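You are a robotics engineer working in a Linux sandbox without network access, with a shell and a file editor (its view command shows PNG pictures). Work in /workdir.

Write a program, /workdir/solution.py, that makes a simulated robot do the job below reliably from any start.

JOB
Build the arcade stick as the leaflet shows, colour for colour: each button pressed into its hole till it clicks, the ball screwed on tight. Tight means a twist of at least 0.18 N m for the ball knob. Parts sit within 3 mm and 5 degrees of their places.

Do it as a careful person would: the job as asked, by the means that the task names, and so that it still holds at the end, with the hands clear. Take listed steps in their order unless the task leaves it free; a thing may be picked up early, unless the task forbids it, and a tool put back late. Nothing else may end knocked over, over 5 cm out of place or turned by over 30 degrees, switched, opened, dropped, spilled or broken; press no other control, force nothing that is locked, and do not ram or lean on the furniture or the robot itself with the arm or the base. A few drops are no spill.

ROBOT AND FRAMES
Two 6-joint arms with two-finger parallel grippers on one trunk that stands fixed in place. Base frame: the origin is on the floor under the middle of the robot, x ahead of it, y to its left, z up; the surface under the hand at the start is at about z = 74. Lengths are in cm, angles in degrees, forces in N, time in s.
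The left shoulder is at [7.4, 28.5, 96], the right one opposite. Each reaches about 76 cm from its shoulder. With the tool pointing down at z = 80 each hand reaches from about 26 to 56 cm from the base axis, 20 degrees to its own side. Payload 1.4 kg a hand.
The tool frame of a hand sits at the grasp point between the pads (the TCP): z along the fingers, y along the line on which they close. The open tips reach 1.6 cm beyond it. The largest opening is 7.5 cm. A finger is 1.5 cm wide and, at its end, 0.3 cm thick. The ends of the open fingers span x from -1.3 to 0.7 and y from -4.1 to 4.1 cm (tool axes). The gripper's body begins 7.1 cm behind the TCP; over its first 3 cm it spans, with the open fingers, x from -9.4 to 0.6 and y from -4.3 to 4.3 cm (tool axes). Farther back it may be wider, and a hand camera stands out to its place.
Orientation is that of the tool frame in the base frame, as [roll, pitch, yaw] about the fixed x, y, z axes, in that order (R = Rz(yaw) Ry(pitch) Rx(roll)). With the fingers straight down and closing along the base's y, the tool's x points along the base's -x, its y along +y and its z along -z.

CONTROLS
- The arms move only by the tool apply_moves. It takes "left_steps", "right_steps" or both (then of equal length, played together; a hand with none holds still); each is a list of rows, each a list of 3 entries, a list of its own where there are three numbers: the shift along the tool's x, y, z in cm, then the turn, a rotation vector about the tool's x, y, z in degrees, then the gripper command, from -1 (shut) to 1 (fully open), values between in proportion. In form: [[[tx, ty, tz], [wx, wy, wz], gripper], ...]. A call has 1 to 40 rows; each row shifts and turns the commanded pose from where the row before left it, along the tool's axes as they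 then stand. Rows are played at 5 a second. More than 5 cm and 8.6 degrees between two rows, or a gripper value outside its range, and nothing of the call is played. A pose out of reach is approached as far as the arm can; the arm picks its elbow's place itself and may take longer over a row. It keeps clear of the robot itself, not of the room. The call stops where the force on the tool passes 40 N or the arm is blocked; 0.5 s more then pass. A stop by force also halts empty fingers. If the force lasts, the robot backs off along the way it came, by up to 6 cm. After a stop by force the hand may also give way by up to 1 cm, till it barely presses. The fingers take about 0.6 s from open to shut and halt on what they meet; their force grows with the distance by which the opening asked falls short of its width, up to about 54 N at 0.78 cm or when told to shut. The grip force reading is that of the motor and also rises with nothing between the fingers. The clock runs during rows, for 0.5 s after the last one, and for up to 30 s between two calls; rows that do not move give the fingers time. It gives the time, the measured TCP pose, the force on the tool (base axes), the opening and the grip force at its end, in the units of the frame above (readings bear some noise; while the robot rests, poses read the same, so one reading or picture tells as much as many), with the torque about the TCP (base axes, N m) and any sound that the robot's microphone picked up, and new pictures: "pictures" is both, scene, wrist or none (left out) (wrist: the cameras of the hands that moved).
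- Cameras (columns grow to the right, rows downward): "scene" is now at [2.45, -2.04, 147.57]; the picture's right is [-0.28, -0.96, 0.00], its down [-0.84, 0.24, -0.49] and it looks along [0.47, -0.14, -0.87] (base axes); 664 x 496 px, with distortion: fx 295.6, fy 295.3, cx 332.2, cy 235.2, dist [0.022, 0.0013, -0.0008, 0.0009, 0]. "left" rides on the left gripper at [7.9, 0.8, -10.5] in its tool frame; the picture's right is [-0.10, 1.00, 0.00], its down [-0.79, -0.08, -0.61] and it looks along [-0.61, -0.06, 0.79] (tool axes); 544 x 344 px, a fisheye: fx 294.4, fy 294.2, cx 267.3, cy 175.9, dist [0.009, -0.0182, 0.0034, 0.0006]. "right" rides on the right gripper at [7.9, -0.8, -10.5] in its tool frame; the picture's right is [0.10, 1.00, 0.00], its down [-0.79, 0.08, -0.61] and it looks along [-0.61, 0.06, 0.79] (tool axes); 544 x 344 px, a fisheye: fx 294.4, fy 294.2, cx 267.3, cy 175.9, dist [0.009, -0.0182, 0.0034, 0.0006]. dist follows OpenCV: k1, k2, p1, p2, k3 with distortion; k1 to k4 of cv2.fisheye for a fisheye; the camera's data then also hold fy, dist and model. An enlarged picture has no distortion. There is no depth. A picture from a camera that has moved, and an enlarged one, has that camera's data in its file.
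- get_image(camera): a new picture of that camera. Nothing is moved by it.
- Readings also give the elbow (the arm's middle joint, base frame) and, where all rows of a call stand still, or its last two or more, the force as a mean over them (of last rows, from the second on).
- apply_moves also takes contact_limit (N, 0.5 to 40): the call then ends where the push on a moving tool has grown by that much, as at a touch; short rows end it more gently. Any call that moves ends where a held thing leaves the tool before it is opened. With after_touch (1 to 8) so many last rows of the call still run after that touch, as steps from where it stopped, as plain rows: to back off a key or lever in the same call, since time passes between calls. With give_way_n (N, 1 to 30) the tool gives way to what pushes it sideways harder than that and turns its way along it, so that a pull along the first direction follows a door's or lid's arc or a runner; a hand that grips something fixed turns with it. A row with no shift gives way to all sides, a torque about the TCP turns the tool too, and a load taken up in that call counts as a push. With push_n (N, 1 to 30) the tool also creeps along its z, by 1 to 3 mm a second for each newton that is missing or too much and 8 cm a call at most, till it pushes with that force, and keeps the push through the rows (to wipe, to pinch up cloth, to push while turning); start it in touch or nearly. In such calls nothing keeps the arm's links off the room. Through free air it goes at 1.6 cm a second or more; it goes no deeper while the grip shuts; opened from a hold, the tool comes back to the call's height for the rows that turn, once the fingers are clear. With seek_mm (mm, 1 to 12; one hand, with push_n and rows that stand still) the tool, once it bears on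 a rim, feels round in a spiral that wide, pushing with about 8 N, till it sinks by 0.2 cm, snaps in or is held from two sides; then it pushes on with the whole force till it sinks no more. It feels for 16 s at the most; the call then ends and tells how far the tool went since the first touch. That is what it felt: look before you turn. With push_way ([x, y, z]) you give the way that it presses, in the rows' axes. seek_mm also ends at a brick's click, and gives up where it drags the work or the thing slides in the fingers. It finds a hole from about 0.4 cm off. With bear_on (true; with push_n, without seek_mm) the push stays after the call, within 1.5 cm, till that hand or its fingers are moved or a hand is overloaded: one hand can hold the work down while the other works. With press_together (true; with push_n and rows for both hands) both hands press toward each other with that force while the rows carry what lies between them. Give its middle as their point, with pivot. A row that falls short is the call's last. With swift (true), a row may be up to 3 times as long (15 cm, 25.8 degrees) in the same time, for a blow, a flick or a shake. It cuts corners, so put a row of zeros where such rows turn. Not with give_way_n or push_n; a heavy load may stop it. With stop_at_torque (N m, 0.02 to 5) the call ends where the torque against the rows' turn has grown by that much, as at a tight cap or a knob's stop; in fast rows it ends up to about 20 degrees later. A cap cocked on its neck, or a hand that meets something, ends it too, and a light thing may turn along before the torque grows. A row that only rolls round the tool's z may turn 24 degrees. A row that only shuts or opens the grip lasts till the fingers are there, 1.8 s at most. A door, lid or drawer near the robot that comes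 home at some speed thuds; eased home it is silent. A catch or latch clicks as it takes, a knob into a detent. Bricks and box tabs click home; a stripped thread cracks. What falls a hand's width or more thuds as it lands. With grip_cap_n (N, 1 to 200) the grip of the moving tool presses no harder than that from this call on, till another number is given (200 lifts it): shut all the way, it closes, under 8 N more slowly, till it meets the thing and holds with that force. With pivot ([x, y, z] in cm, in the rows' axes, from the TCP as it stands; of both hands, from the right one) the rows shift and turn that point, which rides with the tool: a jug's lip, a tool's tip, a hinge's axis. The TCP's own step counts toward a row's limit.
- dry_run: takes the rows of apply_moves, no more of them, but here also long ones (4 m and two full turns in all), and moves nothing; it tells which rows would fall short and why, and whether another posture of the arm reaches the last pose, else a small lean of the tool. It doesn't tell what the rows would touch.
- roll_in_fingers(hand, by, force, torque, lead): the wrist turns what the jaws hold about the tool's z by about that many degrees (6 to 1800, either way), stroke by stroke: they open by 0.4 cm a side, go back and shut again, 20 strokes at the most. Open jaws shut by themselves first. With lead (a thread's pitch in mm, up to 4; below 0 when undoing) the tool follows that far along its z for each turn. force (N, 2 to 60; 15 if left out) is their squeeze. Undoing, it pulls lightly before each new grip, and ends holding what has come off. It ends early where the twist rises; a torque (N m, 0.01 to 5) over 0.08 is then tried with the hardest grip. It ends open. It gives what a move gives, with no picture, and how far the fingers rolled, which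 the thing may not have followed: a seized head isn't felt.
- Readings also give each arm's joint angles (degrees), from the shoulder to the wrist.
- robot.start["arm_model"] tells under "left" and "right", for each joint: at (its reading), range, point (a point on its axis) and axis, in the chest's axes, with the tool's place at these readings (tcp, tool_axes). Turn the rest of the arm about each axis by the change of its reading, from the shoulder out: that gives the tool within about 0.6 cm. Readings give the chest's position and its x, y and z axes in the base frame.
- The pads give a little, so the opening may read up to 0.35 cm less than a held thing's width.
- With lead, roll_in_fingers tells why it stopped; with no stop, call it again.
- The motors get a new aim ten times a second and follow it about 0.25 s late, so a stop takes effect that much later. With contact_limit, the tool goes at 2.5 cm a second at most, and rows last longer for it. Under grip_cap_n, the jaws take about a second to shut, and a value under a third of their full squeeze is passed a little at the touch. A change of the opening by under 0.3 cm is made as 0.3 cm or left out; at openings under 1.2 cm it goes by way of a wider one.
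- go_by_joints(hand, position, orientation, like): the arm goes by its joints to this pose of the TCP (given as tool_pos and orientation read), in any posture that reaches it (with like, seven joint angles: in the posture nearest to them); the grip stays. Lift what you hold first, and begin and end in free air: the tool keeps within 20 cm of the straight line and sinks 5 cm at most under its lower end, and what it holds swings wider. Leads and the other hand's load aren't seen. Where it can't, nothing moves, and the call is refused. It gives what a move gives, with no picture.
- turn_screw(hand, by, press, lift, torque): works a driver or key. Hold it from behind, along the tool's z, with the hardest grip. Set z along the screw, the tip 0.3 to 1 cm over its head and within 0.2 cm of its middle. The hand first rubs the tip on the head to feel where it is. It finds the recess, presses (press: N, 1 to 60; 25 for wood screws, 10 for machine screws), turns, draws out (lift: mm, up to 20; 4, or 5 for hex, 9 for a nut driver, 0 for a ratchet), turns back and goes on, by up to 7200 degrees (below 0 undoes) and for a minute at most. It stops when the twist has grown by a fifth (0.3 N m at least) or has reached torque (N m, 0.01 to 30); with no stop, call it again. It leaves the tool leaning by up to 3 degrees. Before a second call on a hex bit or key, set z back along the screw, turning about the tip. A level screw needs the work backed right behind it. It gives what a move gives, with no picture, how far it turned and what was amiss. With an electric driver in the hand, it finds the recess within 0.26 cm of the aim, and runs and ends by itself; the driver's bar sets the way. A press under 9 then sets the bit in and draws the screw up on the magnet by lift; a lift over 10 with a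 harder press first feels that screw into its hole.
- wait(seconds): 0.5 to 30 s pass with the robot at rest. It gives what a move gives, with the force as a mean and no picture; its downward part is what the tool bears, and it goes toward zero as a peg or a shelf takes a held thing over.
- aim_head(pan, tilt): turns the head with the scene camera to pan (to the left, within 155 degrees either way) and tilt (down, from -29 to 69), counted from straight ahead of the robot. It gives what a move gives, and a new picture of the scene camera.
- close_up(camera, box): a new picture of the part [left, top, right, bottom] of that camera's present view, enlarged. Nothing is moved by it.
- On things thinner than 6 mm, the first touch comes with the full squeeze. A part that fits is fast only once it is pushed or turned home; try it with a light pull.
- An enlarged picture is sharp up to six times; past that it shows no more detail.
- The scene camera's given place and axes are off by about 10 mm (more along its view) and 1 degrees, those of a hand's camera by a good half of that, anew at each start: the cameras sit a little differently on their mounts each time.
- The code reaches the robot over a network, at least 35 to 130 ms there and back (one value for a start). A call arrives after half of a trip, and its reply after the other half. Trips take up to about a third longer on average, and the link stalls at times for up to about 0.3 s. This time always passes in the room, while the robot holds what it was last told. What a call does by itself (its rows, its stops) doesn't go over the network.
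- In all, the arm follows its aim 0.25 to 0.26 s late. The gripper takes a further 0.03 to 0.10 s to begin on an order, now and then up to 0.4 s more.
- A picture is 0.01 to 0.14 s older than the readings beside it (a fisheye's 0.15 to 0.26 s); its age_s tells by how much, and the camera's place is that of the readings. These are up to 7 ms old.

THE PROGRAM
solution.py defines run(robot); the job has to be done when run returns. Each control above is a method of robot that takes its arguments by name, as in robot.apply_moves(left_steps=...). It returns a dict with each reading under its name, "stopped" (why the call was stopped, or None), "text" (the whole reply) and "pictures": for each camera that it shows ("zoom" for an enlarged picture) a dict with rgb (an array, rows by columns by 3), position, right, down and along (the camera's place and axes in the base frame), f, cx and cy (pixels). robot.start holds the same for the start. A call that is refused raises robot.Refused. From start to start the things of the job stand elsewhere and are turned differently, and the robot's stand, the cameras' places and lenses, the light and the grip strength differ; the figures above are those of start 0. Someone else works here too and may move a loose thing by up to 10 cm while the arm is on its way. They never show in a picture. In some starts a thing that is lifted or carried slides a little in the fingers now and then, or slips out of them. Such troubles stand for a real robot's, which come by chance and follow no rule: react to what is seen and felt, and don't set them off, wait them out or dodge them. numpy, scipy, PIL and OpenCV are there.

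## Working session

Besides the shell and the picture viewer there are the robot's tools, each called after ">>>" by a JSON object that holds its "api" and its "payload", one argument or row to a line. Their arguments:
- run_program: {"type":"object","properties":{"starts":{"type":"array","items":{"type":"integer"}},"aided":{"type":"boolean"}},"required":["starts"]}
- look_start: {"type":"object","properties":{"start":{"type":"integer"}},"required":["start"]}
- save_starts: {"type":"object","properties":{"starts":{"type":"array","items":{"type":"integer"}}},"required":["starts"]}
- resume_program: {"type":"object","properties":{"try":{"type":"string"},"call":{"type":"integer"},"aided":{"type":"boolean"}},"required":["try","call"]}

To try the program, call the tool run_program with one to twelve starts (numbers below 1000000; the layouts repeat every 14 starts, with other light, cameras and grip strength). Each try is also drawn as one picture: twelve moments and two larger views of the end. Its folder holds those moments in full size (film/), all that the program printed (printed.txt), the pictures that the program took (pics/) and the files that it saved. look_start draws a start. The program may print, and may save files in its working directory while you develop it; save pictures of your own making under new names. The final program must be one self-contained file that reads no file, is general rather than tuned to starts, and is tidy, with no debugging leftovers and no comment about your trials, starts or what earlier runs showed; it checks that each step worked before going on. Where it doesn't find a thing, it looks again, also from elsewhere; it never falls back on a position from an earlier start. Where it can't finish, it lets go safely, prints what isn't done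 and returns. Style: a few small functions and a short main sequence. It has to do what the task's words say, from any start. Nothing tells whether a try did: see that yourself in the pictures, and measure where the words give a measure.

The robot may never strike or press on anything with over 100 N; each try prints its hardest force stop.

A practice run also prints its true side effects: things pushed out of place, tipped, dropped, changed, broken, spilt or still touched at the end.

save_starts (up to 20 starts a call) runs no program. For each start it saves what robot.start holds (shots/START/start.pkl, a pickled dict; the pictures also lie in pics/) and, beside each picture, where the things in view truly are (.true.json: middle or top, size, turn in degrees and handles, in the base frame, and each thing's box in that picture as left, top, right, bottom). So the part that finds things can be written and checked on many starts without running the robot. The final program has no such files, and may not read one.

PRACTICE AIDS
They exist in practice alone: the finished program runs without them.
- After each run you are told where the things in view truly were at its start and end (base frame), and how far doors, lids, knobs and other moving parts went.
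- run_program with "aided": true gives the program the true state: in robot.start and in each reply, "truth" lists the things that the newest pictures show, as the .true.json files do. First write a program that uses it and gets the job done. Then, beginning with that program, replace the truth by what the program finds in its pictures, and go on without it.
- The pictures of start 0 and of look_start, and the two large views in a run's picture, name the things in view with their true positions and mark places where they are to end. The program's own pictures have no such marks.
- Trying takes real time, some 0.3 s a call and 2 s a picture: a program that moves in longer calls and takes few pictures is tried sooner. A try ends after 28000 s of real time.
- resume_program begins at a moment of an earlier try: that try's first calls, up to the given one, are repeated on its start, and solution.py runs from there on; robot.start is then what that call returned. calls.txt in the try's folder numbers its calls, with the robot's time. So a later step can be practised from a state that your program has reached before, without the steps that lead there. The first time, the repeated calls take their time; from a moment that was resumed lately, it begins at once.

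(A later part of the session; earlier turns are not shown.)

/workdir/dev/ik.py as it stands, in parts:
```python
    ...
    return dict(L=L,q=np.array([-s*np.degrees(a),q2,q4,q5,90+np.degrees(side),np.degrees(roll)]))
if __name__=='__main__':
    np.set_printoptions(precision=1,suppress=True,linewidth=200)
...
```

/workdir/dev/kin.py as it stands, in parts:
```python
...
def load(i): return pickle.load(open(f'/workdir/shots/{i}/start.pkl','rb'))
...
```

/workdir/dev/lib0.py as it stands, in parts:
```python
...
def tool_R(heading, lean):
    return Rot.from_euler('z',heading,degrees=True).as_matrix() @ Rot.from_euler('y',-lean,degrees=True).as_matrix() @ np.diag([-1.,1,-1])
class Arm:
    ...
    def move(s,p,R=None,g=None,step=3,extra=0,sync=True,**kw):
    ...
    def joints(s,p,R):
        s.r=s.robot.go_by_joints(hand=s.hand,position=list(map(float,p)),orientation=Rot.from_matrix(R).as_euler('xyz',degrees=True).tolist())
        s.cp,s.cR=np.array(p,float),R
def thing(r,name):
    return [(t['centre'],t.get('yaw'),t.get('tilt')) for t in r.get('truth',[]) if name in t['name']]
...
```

```bash
cd /workdir; cat > dev/mont.py <<'EOF'
import sys,cv2,numpy as np
def mont(files,out,cols=2,scale=1):
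    ims=[cv2.imread(f) if isinstance(f,str) else f for f in files]
    ims=[cv2.resize(i,None,fx=scale,fy=scale,interpolation=cv2.INTER_AREA if scale<1 else cv2.INTER_CUBIC) for i in ims]
    H=max(i.shape[0] for i in ims);W=max(i.shape[1] for i in ims)
    rows=(len(ims)+cols-1)//cols
    o=np.zeros((rows*H,cols*W,3),np.uint8)
    for k,i in enumerate(ims):
        o[k//cols*H:k//cols*H+i.shape[0],k%cols*W:k%cols*W+i.shape[1]]=i
        if isinstance(files[k],str): cv2.putText(o,files[k].split('/')[-1][:-4],(k%cols*W+3,k//cols*H+14),0,0.45,(0,255,255),1)
    cv2.imwrite(out,o)
if __name__=='__main__':
    mont(sys.argv[4:],sys.argv[1],int(sys.argv[2]),float(sys.argv[3]))
EOF
cd runs/004_start4/pics; ls *.png | tr '\n' ' '; python3 /workdir/dev/mont.py /tmp/a.png 2 1 003_left.png 004_zoom.png 005_zoom.png 006_zoom.png 008_zoom.png 010_zoom.png; python3 /workdir/dev/mont.py /tmp/b.png 2 1 014_zoom.png 016_zoom.png 020_zoom.png 022_zoom.png 024_zoom.png 026_zoom.png
```

```text
000_left.png 000_right.png 000_scene.png 004_left.png 005_zoom.png 006_zoom.png 007_zoom.png 008_scene.png 009_zoom.png 010_right.png 011_zoom.png 015_right.png 016_zoom.png 017_right.png 018_zoom.png 019_right.png 021_zoom.png 022_right.png 023_zoom.png 024_right.png 025_zoom.png 026_right.png 027_zoom.png 028_right.png 030_zoom.png [ WARN:0@0.019] global loadsave.cpp:275 findDecoder imread_('003_left.png'): can't open/read file: check file path/integrity
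[ WARN:0@0.019] global loadsave.cpp:275 findDecoder imread_('004_zoom.png'): can't open/read file: check file path/integrity
[ WARN:0@0.049] global loadsave.cpp:275 findDecoder imread_('008_zoom.png'): can't open/read file: check file path/integrity
[ WARN:0@0.049] global loadsave.cpp:275 findDecoder imread_('010_zoom.png'): can't open/read file: check file path/integrity
Traceback (most recent call last):
  File "/workdir/dev/mont.py", line 13, in <module>
    mont(sys.argv[4:],sys.argv[1],int(sys.argv[2]),float(sys.argv[3]))
    ~~~~^^^^^^^^^^^^^^^^^^^^^^^^^^^^^^^^^^^^^^^^^^^^^^^^^^^^^^^^^^^^^^
  File "/workdir/dev/mont.py", line 4, in mont
    ims=[cv2.resize(i,None,fx=scale,fy=scale,interpolation=cv2.INTER_AREA if scale<1 else cv2.INTER_CUBIC) for i in ims]
         ~~~~~~~~~~^^^^^^^^^^^^^^^^^^^^^^^^^^^^^^^^^^^^^^^^^^^^^^^^^^^^^^^^^^^^^^^^^^^^^^^^^^^^^^^^^^^^^^^
cv2.error: OpenCV(4.12.0) /io/opencv/modules/imgproc/src/resize.cpp:4208: error: (-215:Assertion failed) !ssize.empty() in function 'resize'

[ WARN:0@0.014] global loadsave.cpp:275 findDecoder imread_('014_zoom.png'): can't open/read file: check file path/integrity
[ WARN:0@0.031] global loadsave.cpp:275 findDecoder imread_('020_zoom.png'): can't open/read file: check file path/integrity
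[ WARN:0@0.031] global loadsave.cpp:275 findDecoder imread_('022_zoom.png'): can't open/read file: check file path/integrity
[ WARN:0@0.031] global loadsave.cpp:275 findDecoder imread_('024_zoom.png'): can't open/read file: check file path/integrity
[ WARN:0@0.031] global loadsave.cpp:275 findDecoder imread_('026_zoom.png'): can't open/read file: check file path/integrity
Traceback (most recent call last):
  File "/workdir/dev/mont.py", line 13, in <module>
    mont(sys.argv[4:],sys.argv[1],int(sys.argv[2]),float(sys.argv[3]))
    ~~~~^^^^^^^^^^^^^^^^^^^^^^^^^^^^^^^^^^^^^^^^^^^^^^^^^^^^^^^^^^^^^^
  File "/workdir/dev/mont.py", line 4, in mont
    ims=[cv2.resize(i,None,fx=scale,fy=scale,interpolation=cv2.INTER_AREA if scale<1 else cv2.INTER_CUBIC) for i in ims]
         ~~~~~~~~~~^^^^^^^^^^^^^^^^^^^^^^^^^^^^^^^^^^^^^^^^^^^^^^^^^^^^^^^^^^^^^^^^^^^^^^^^^^^^^^^^^^^^^^^
cv2.error: OpenCV(4.12.0) /io/opencv/modules/imgproc/src/resize.cpp:4208: error: (-215:Assertion failed) !ssize.empty() in function 'resize'
```

View /tmp/a.png

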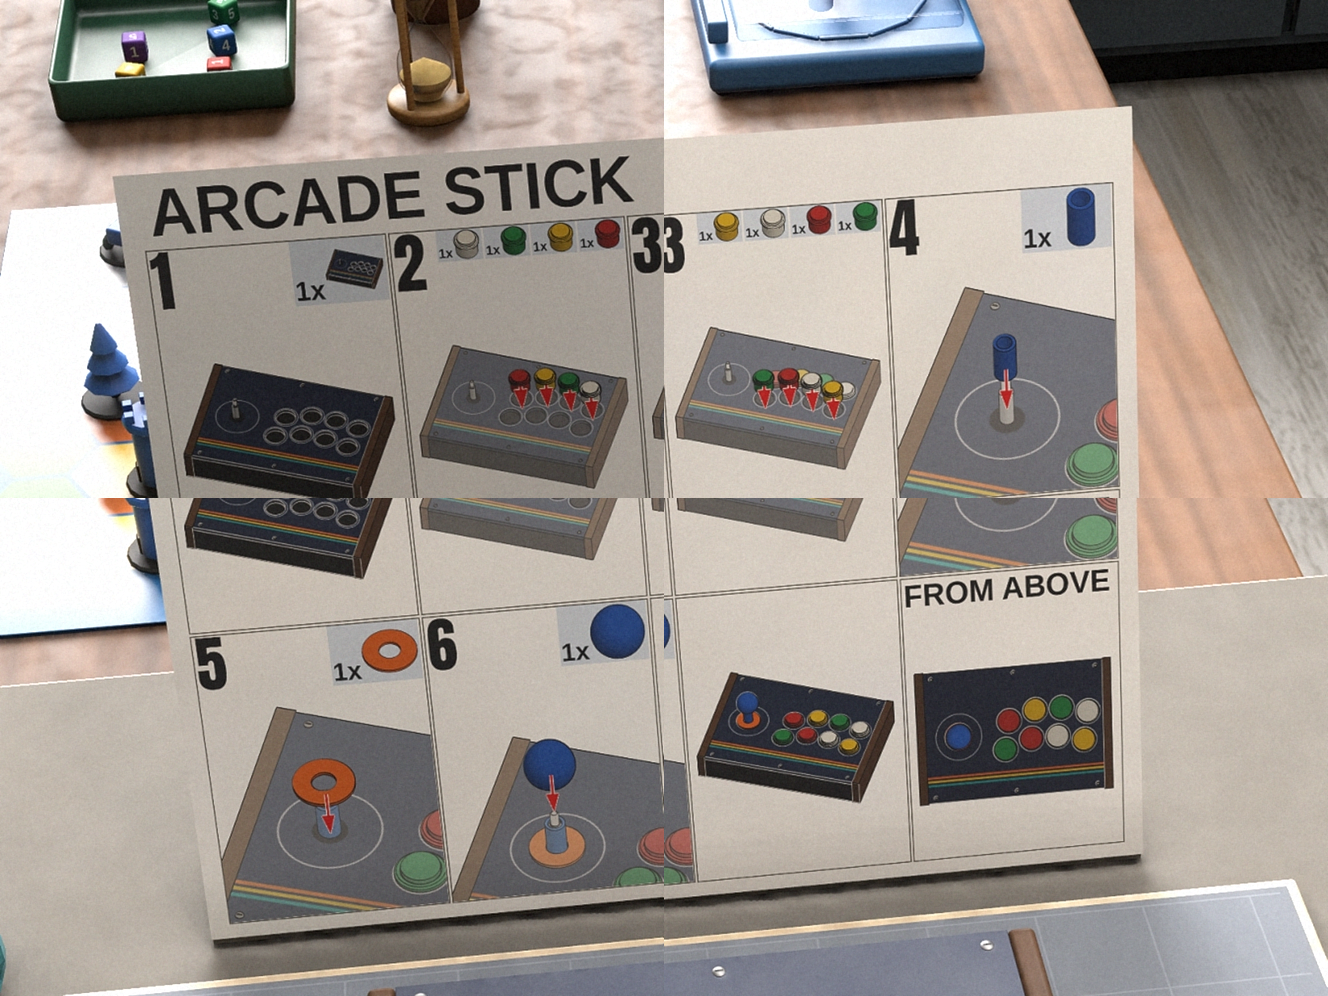

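View /tmp/b.png

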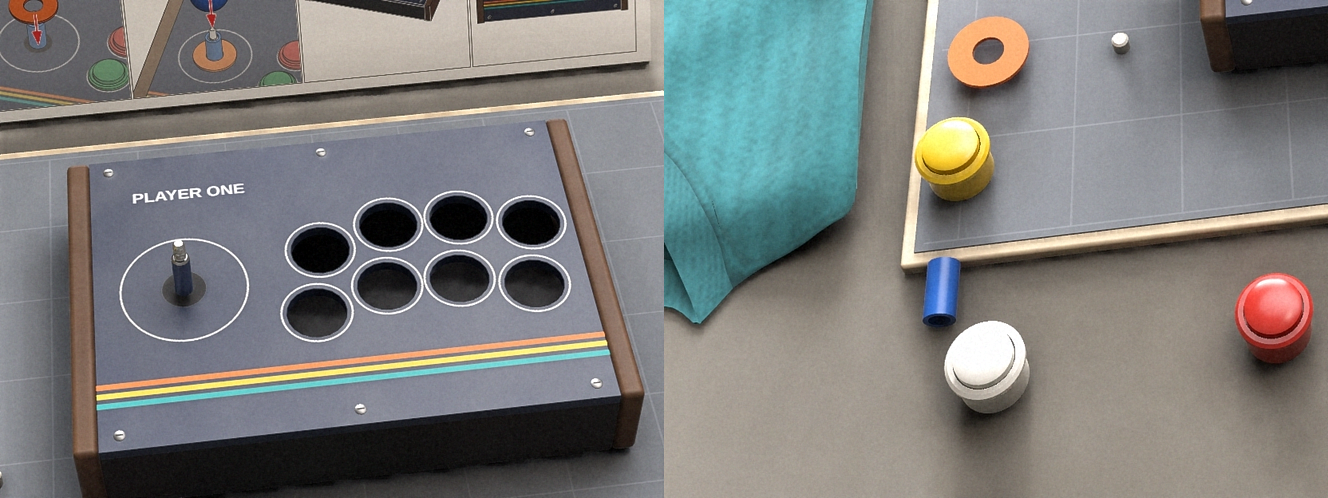

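```bash
cd /workdir/runs/004_start4/pics; python3 /workdir/dev/mont.py /tmp/a.png 2 1 004_left.png 005_zoom.png 006_zoom.png 007_zoom.png 009_zoom.png 011_zoom.png; python3 /workdir/dev/mont.py /tmp/b.png 2 1 016_zoom.png 018_zoom.png 023_zoom.png 025_zoom.png 027_zoom.png 030_zoom.png
```

```text
(no output)
```

View /tmp/a.png

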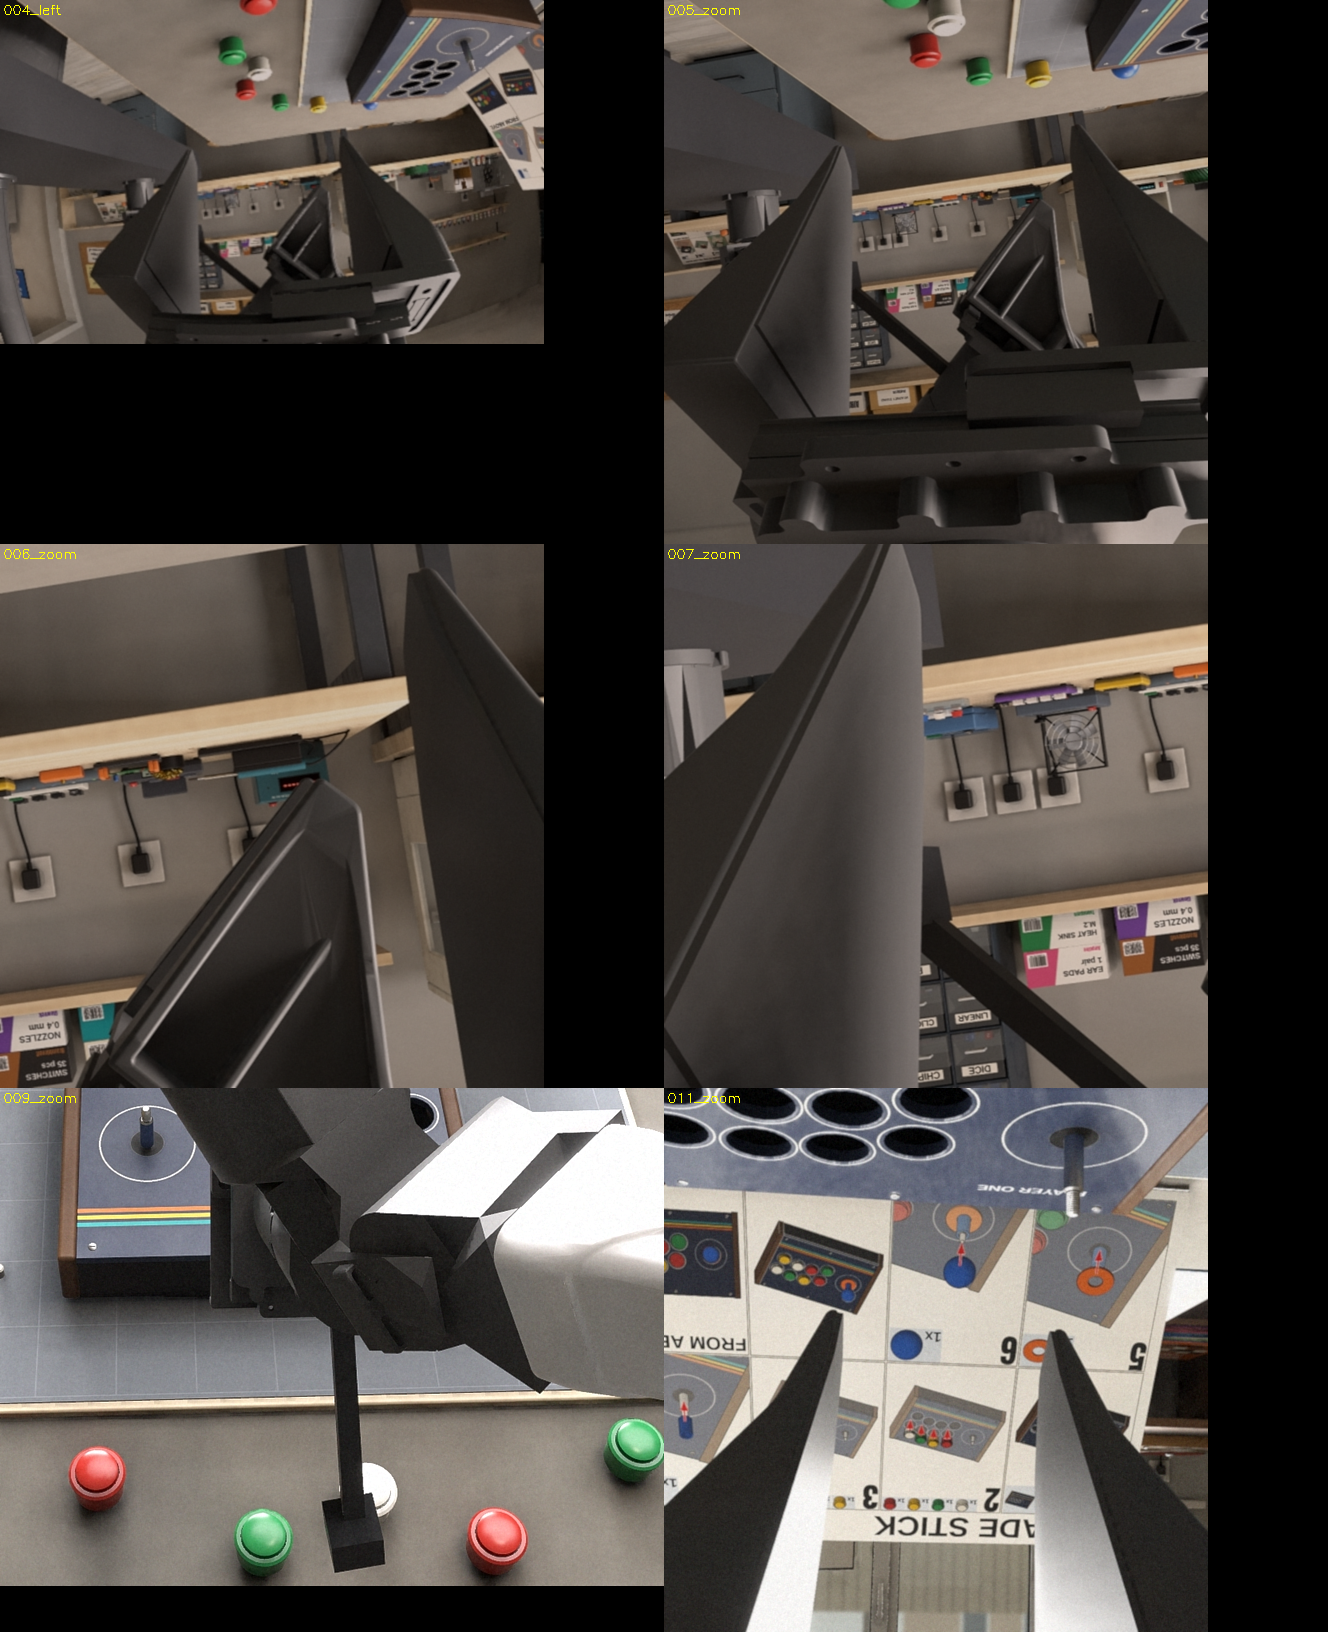

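View /tmp/b.png

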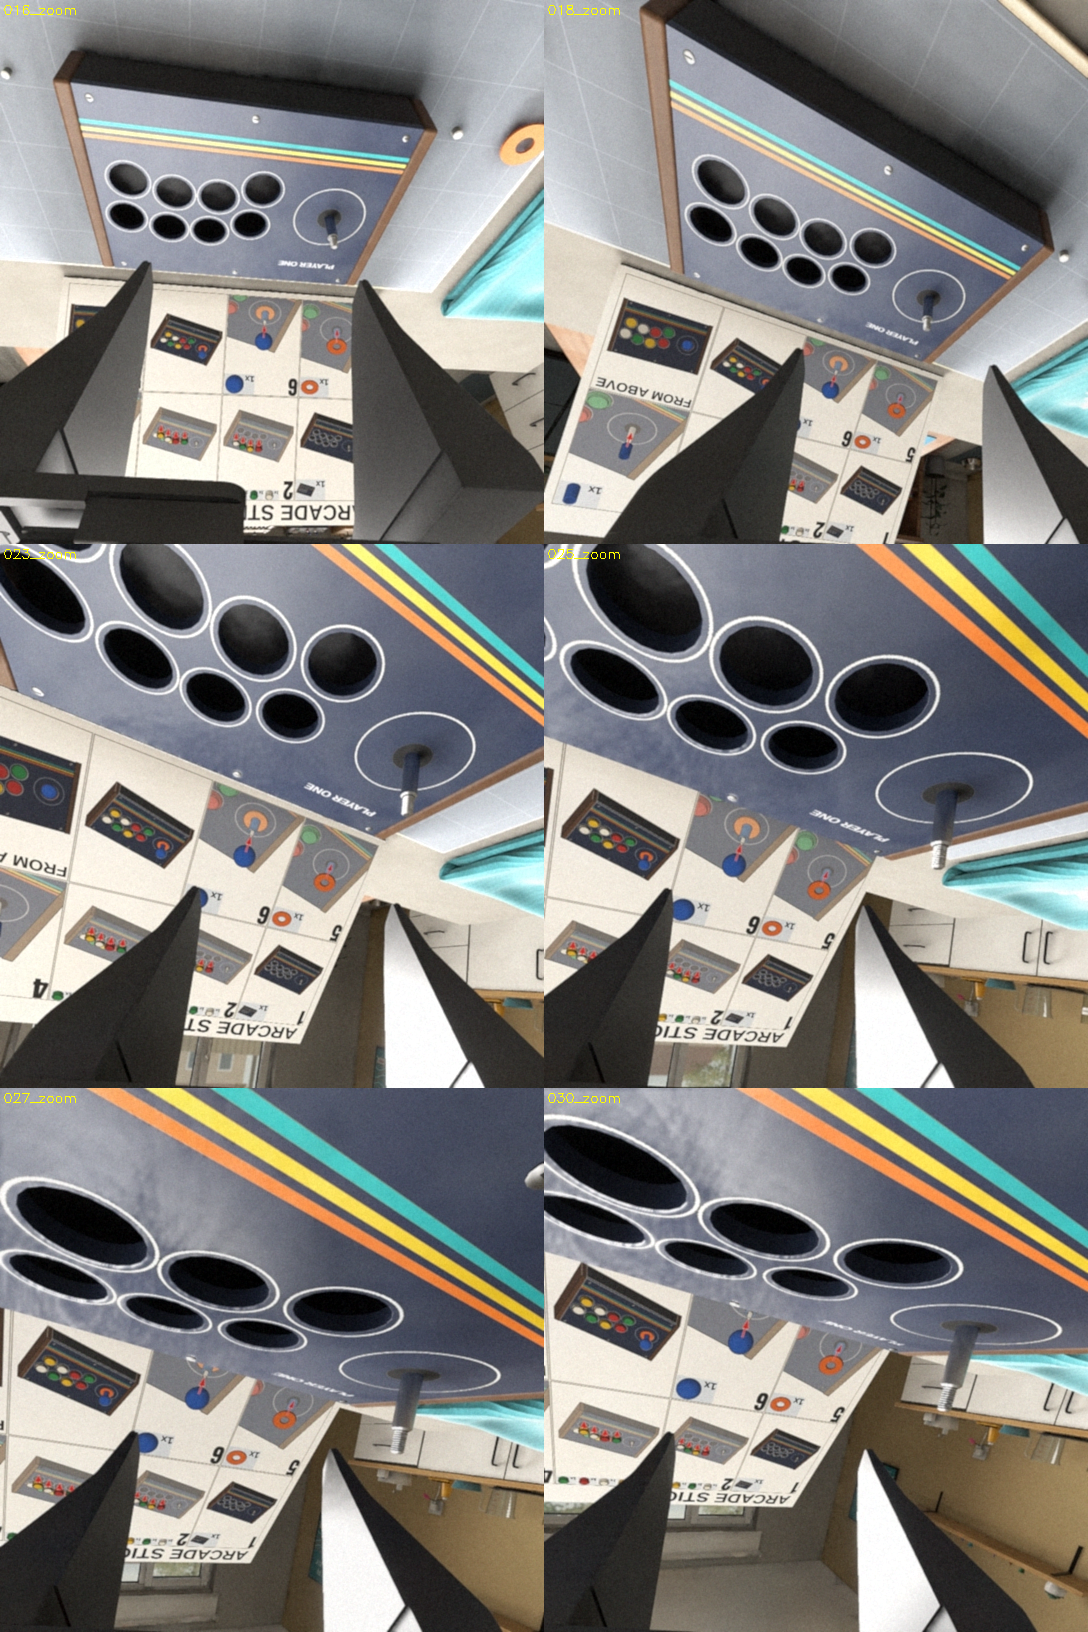

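```bash
cd /workdir; cat > dev/vis0.py <<'EOF'
import numpy as np, cv2, json
from scipy.spatial.transform import Rotation as Rot
from scipy.optimize import least_squares
from scipy.ndimage import map_coordinates, gaussian_filter
np.set_printoptions(precision=3,suppress=True,linewidth=200)
def loadpic(path):
    p=json.load(open(path+'.json'))
    p={k:(np.array(v) if isinstance(v,list) else v) for k,v in p.items()}
    p['rgb']=cv2.imread(path+'.png')[:,:,::-1].copy()
    return p
def campose(p):
    M=np.array([p['right'],p['down'],p['along']]).T
    return np.array(p['position'],float),Rot.from_matrix(M).as_matrix()
def proj(p,pose,X):
    c=(np.asarray(X,float)-pose[0])@pose[1]
    return c[...,:2]/c[...,2:]*p['f']+[p['cx'],p['cy']]
def hit(p,pose,uv,z):
    uv=np.asarray(uv,float)
    d=np.concatenate([(uv-[p['cx'],p['cy']])/p['f'],np.ones(uv.shape[:-1]+(1,))],-1)@pose[1].T
    return pose[0]+d*((z-pose[0][2])/d[...,2:])
EOF
cat > dev/ba.py <<'EOF'
from vis0 import *
C=np.array([58,-7,0.]);Z=79.7
rings=np.array([[1.5,0.8,1.75],[2.8,-2.8,1.75],[2.8,-6.4,1.75],[2.0,-10,1.75],[-2.3,1.3,1.75],[-1.1,-2.2,1.75],[-1.1,-5.85,1.75],[-1.9,-9.5,1.75],[0,7.7,3.0]])
V={'runs/002_start4/pics/009_zoom':[(320,249),(387,224),(458,217),(530,221),(318,312),(387,286),(459,279),(534,283),(184,289)],
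'runs/004_start4/pics/016_zoom':[(250,225),(209,230),(170,226),(125,215),(262,188),(217,196),(174,192),(127,178),(330,217)],
'runs/004_start4/pics/018_zoom':[(303,278),(258,270),(215,252),(166,223),(328,246),(279,238),(231,218),(177,182),(385,296)],
'runs/004_start4/pics/023_zoom':[(290,171),(215,153),(138,113),(42,52),(343,119),(253,92),(163,38),None,(414,208)],
'runs/004_start4/pics/025_zoom':[(258,204),(167,180),(73,138),None,(338,150),(222,121),(100,50),None,(409,245)]}
pics=[];poses=[]
for k,uv in V.items():
    p=loadpic('/workdir/'+k);idx=[i for i,u in enumerate(uv) if u]
    X=np.c_[rings[idx,:2],np.full(len(idx),Z)]+C;U=np.array([uv[i] for i in idx],float)
    p0=campose(p)
    f=lambda x:(p0[0]+x[:3],Rot.from_rotvec(x[3:]).as_matrix()@p0[1])
    r=least_squares(lambda x:(proj(p,f(x),X)-U).ravel(),np.zeros(6))
    pics.append(p);poses.append(f(r.x));print(k,r.x[:3],np.degrees(r.x[3:]),np.abs(r.fun).max())
th=np.linspace(0,2*np.pi,60,endpoint=False)
for it in range(5):
    obs=[]
    for v,(p,pose) in enumerate(zip(pics,poses)):
        g=gaussian_filter(p['rgb'].min(2).astype(float),0.7)
        for i,(x,y,r) in enumerate(rings):
            s=np.linspace(-0.15,0.15,41) if it>0 else np.linspace(-.25,.25,41)
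            P=np.stack([x+np.outer(np.cos(th),r+s),y+np.outer(np.sin(th),r+s),np.full((60,41),Z)],-1)+C
            U=proj(p,pose,P);I=map_coordinates(g,[U[...,1],U[...,0]],order=1,cval=np.nan)
            for k in range(60):
                if np.isnan(I[k]).any():continue
                j=I[k].argmax()
                if 3<j<37 and I[k,j]>I[k].min()+50:
                    w=np.maximum(I[k]-(I[k,j]*.6+.4*np.median(I[k,[0,-1]])),0)*(abs(np.arange(41)-j)<12)
                    obs.append((v,i,*(w@U[k]/w.sum())))
    obs=np.array(obs);vi=obs[:,0].astype(int);ri=obs[:,1].astype(int)
    def res(x):
        R=x[:27].reshape(9,3);o=np.zeros(len(obs))
        for v in range(len(pics)):
            d=x[27+6*v:33+6*v];pose=(poses[v][0]+d[:3],Rot.from_rotvec(d[3:]).as_matrix()@poses[v][1])
            m=vi==v;H=hit(pics[v],pose,obs[m,2:],Z)-C
            o[m]=np.hypot(*(H[:,:2]-R[ri[m],:2]).T)-R[ri[m],2]
        return np.r_[o,10*(R[8,0]),10*(R[8,1]-7.7),10*(R[1,0]-R[2,0]),10*(R[0,1]-R[3,1]-10.8)]
    r=least_squares(res,np.r_[rings.ravel(),np.zeros(6*len(pics))],loss='soft_l1',f_scale=0.02)
    rings=r.x[:27].reshape(9,3)
    poses=[(poses[v][0]+r.x[27+6*v:30+6*v],Rot.from_rotvec(r.x[30+6*v:33+6*v]).as_matrix()@poses[v][1]) for v in range(len(pics))]
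    print(len(obs),np.median(abs(r.fun)))
print(rings)
out=[]
for p,pose in zip(pics,poses):
    p0=campose(p);print(pose[0]-p0[0],Rot.from_matrix(pose[1]@p0[1].T).as_rotvec(degrees=True))
    yy,xx=np.meshgrid(np.arange(15,-15,-.025),np.arange(10,-10,-.025))
    U=proj(p,pose,np.stack([xx,yy,np.full_like(xx,Z)],-1)+C).astype(np.float32)
    out.append(cv2.remap(p['rgb'][:,:,::-1],U[...,0],U[...,1],cv2.INTER_CUBIC))
cv2.imwrite('/tmp/a.png',np.vstack(out[:2]))
import pickle;pickle.dump((pics,poses),open('/tmp/ba.pkl','wb'))
EOF
cd dev; python3 ba.py
```

```text
runs/002_start4/pics/009_zoom [ 0.783 -0.87  -0.224] [ 0.592 -0.351  0.154] 1.560619889920332
runs/004_start4/pics/016_zoom [-0.306  1.223  0.346] [  3.749 -11.241   2.462] 1.7750776022291461
runs/004_start4/pics/018_zoom [-0.867 -0.11  -1.382] [ 3.133 -6.607  2.99 ] 1.9793136436662166
runs/004_start4/pics/023_zoom [-0.436  0.554 -0.162] [ 0.701 -5.44   1.623] 2.630229999362257
runs/004_start4/pics/025_zoom [-0.337  0.867  0.135] [-0.091 -6.207  0.919] 3.3780685422266856
1967 0.003128716546146215
1643 0.0018776540679565912
1678 0.0019235972629724207
1674 0.0019003432582916924
1662 0.00189074319412319
[[ 1.579  0.804  1.726]
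 [ 2.76  -2.798  1.725]
 [ 2.76  -6.395  1.726]
 [ 1.972 -9.996  1.725]
 [-2.268  1.396  1.727]
 [-1.085 -2.206  1.727]
 [-1.085 -5.804  1.727]
 [-1.873 -9.406  1.726]
 [-0.     7.7    3.126]]
[ 0.271 -0.181 -1.262] [ 0.27  -1.029 -0.179]
[-0.462  1.021  0.459] [  4.135 -11.178   2.528]
[-0.786  0.704 -1.444] [ 1.824 -6.404  2.145]
[-0.686  0.568 -0.411] [ 0.472 -6.045  1.74 ]
[-0.563  0.63  -0.054] [ 0.238 -6.79   1.588]
```

View /tmp/a.png

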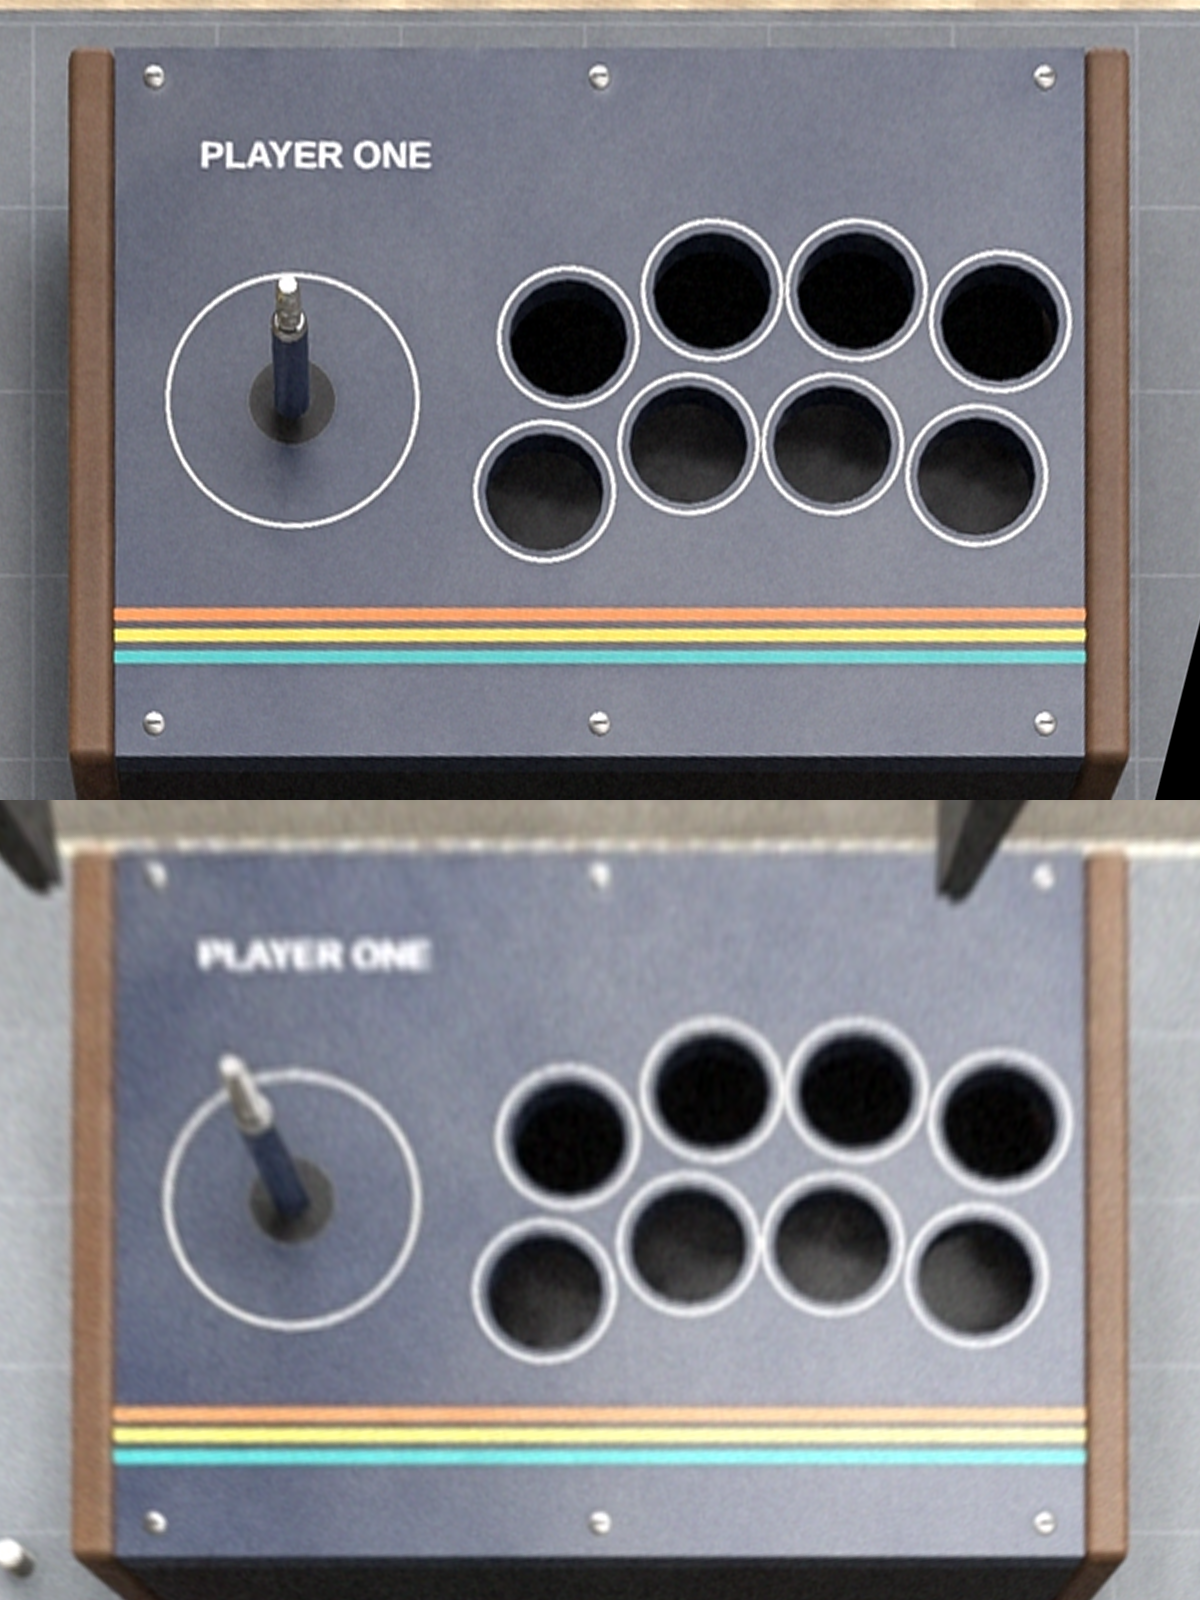

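```bash
cd /workdir/dev; cat > t1.py <<'EOF'
from vis0 import *
import pickle
for a,b in ((15,16),(17,18),(22,23),(24,25),(26,27),(28,30),(10,11)):
    p=loadpic(f'/workdir/runs/004_start4/pics/{a:03d}_right');z=loadpic(f'/workdir/runs/004_start4/pics/{b:03d}_zoom')
    print(a,p['position'],p['along'],p['age_s'],'|',z['position'],z['along'],z['f'],z['cx'],z['cy'],z['age_s'], Rot.from_matrix(campose(p)[1].T@campose(z)[1]).as_rotvec(degrees=True))
    tips={16:[(147,262),(364,281)],18:[(256,349),(448,365)],23:[(197,344),(395,359)],25:[(124,345),(320,360)],27:[(135,345),(333,360)],30:[(126,345),(322,360)],11:[(170,222),(394,243)]}[b]
    d=np.c_[(np.array(tips)-[z['cx'],z['cy']])/z['f'],[1,1]]@campose(z)[1].T@campose(p)[1]
    Mc=Rot.from_matrix(np.array([[0.10,1,0],[-0.79,0.08,-0.61],[-0.61,0.06,0.79]]).T).as_matrix()
    d=d@Mc.T
    print('    tips in tool',np.array([7.9,-0.8,-10.5])+d*(12.1/d[:,2:]))
EOF
python3 t1.py; cat ../runs/004_start4/calls.txt | tail -15;  python3 mont.py /tmp/a.png 2 1 ../runs/004_start4/pics/{015,017,022,028}_right.png
```

```text
15 [ 36.41 -10.4  106.14] [ 0.688  0.051 -0.724] 0.186 | [ 36.53 -10.37 105.76] [ 0.68   0.046 -0.732] 384.8 257.8 311.3 0.163 [ 0.712 -0.22  -0.208]
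    tips in tool [[ 0.625 -4.145  1.6  ]
 [ 0.645  3.816  1.6  ]]
17 [ 38.98 -10.85 103.45] [ 0.752  0.31  -0.582] 0.173 | [ 38.97 -10.84 103.46] [ 0.752  0.311 -0.582] 344.4 354.6 393.1 0.183 [-0.005  0.006  0.023]
    tips in tool [[ 0.446 -4.063  1.6  ]
 [ 0.466  3.857  1.6  ]]
22 [ 44.86 -12.14  94.14] [ 0.871  0.404 -0.279] 0.179 | [ 44.96 -12.11  94.11] [ 0.872  0.405 -0.274] 355.3 298.1 388.5 0.179 [-0.307 -0.015 -0.008]
    tips in tool [[ 0.312 -4.053  1.6  ]
 [ 0.405  3.888  1.6  ]]
24 [ 47.49 -13.11  88.63] [ 0.895  0.406 -0.183] 0.166 | [ 47.49 -13.06  88.63] [ 0.895  0.407 -0.182] 352.8 225.6 390.3 0.186 [-0.077 -0.009 -0.035]
    tips in tool [[ 0.423 -4.093  1.6  ]
 [ 0.515  3.785  1.6  ]]
26 [ 47.36 -13.31  84.02] [ 0.904  0.426 -0.032] 0.196 | [ 47.36 -13.32  84.01] [ 0.904  0.426 -0.032] 354.4 236.1 389.4 0.172 [0.03  0.005 0.016]
    tips in tool [[ 0.411 -4.053  1.6  ]
 [ 0.503  3.879  1.6  ]]
28 [ 47.34 -13.42  82.87] [0.894 0.428 0.134] 0.169 | [ 47.34 -13.42  82.86] [0.894 0.428 0.133] 353.1 227.8 390.0 0.179 [0.022 0.006 0.008]
    tips in tool [[ 0.439 -4.092  1.6  ]
 [ 0.525  3.776  1.6  ]]
10 [27.31 -8.59 95.34] [ 0.976  0.062 -0.209] 0.167 | [27.31 -8.59 95.34] [ 0.976  0.062 -0.21 ] 751.6 284.5 312.2 0.167 [0.003 0.    0.   ]
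    tips in tool [[ 0.502 -2.21   1.6  ]
 [ 0.465  2.025  1.6  ]]
12 11.0 s apply_moves
13 12.8 s apply_moves
14 12.9 s close_up
15 14.3 s apply_moves
16 14.6 s close_up
17 16.2 s apply_moves
18 16.3 s close_up
19 18.4 s apply_moves
20 18.5 s close_up
21 19.5 s apply_moves
22 19.7 s close_up
23 20.7 s apply_moves
24 20.8 s close_up
25 21.8 s apply_moves
26 21.9 s close_up
```

View /tmp/a.png

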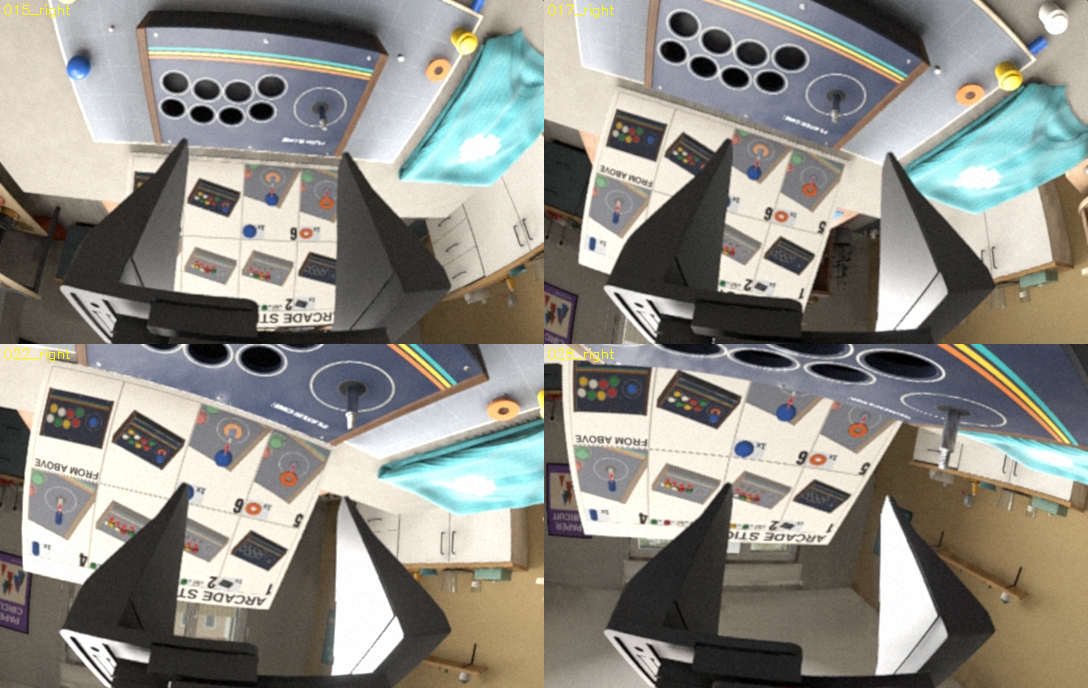

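```bash
cd /workdir; cat > dev/lib1.py <<'EOF'
import pickle
LOG=[]
ZERO_P=[(6,30,0),(8,30,0),(8,30,26.4),(32.5,30,32.4),(32.5,30,25),(32.5,30,25)]
def ikq(hand,p,R):
    s=1 if hand=='left' else -1
    x,y,z=R.T
    w6=np.asarray(p)-4.4*x-16.63*z-np.array([6,30*s,96.])
    a=np.arctan2(w6[1],w6[0]); e=np.array([np.cos(a),np.sin(a),0]); n=np.array([-e[1],e[0],0])
    side=np.arcsin(z@n)
    d=z-(z@n)*n; d/=np.linalg.norm(d)
    pitch=np.arctan2(d@e,-d[2])
    w5=w6-7.4*d
    r,h=w5@e-2,w5[2]
    L=np.hypot(r,h)
    x0=np.cross(n,d)
    roll=np.arctan2(np.cross(x0,x)@z,x0@x)
    l1,l2=26.4,np.hypot(24.5,6)
    bend=np.arccos(np.clip((L*L-l1*l1-l2*l2)/(2*l1*l2),-1,1))
    up=np.arctan2(h,r)+np.arctan2(l2*np.sin(bend),l1+l2*np.cos(bend))
    q2=90-np.degrees(up); q4=np.degrees(bend)+np.degrees(np.arctan2(6,24.5))
    q5=180-q2-q4-np.degrees(pitch)
    return L,np.array([-s*np.degrees(a),q2,q4,q5,90+np.degrees(side),np.degrees(roll)])
def ok(hand,p,R):
    L,q=ikq(hand,p,R)
    return L<50.8 and abs(q[3])<84 and abs(q[5])<114 and q[2]<170
def log(a,tag,pic=None):
    LOG.append(dict(tag=tag,hand=a.hand,cp=a.cp.copy(),cR=a.cR.copy(),r={k:v for k,v in a.r.items() if k not in('pictures','arm_model')},pic=pic))
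def dump(): pickle.dump(LOG,open('log.pkl','wb'))
EOF
cat dev/lib0.py dev/lib1.py > solution.py; cat >> solution.py <<'EOF'
def run(robot):
    C=np.array(thing(robot.start,'case')[0][0])
    rng=np.random.default_rng(0)
    arms={h:Arm(robot,h) for h in ('left','right')}
    park={'left':[25,42,100],'right':[25,-45,100]}
    for h in arms: arms[h].joints(park[h],tool_R(0,0))
    for h,sg in (('right',-1),('left',1)):
        a=arms[h]
        n=0
        while n<(26 if h=='right' else 12):
            ln=rng.uniform(-10,58); hd=-sg*rng.uniform(-25,75)
            R=tool_R(hd,ln)
            look=C+[rng.uniform(-3,2),rng.uniform(-5,5),0.5]
            campos=R@[7.9,0,-10.5]
            el=np.radians(90-ln-37.7+rng.uniform(5,25)); dist=rng.uniform(14,32)
            d=np.array([np.cos(np.radians(hd))*np.cos(el),np.sin(np.radians(hd))*np.cos(el),-np.sin(el)])
            P=look-dist*d-campos
            if P[2]<87 or P[2]+campos[2]<85 or not ok(h,P,R): continue
            n+=1
            a.joints(P,R) if n==1 else a.move(P,R,sync=False,extra=2)
            if n==1: a.move(P,R,sync=False,extra=2)
            if 'reach' in a.r['text']: a.joints(P,R)
            r=robot.close_up(camera=h,box=[100,0,440,340])
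            log(a,'view',r['pictures']['zoom'])
        if h=='right':
            P=C+[0,-3,9];R=tool_R(22,35)
            a.move(P+[0,0,4],R,sync=False);a.move(P,R,sync=False)
            for ax in range(3):
                for s in [1]*6+[-1]*10+[1]*4:
                    P=P+np.eye(3)[ax]*0.2*s
                    a.move(P,R,sync=False); log(a,f'step{ax}')
        a.joints(park[h],tool_R(0,0))
    dump()
EOF
```

```text
(no output)
```

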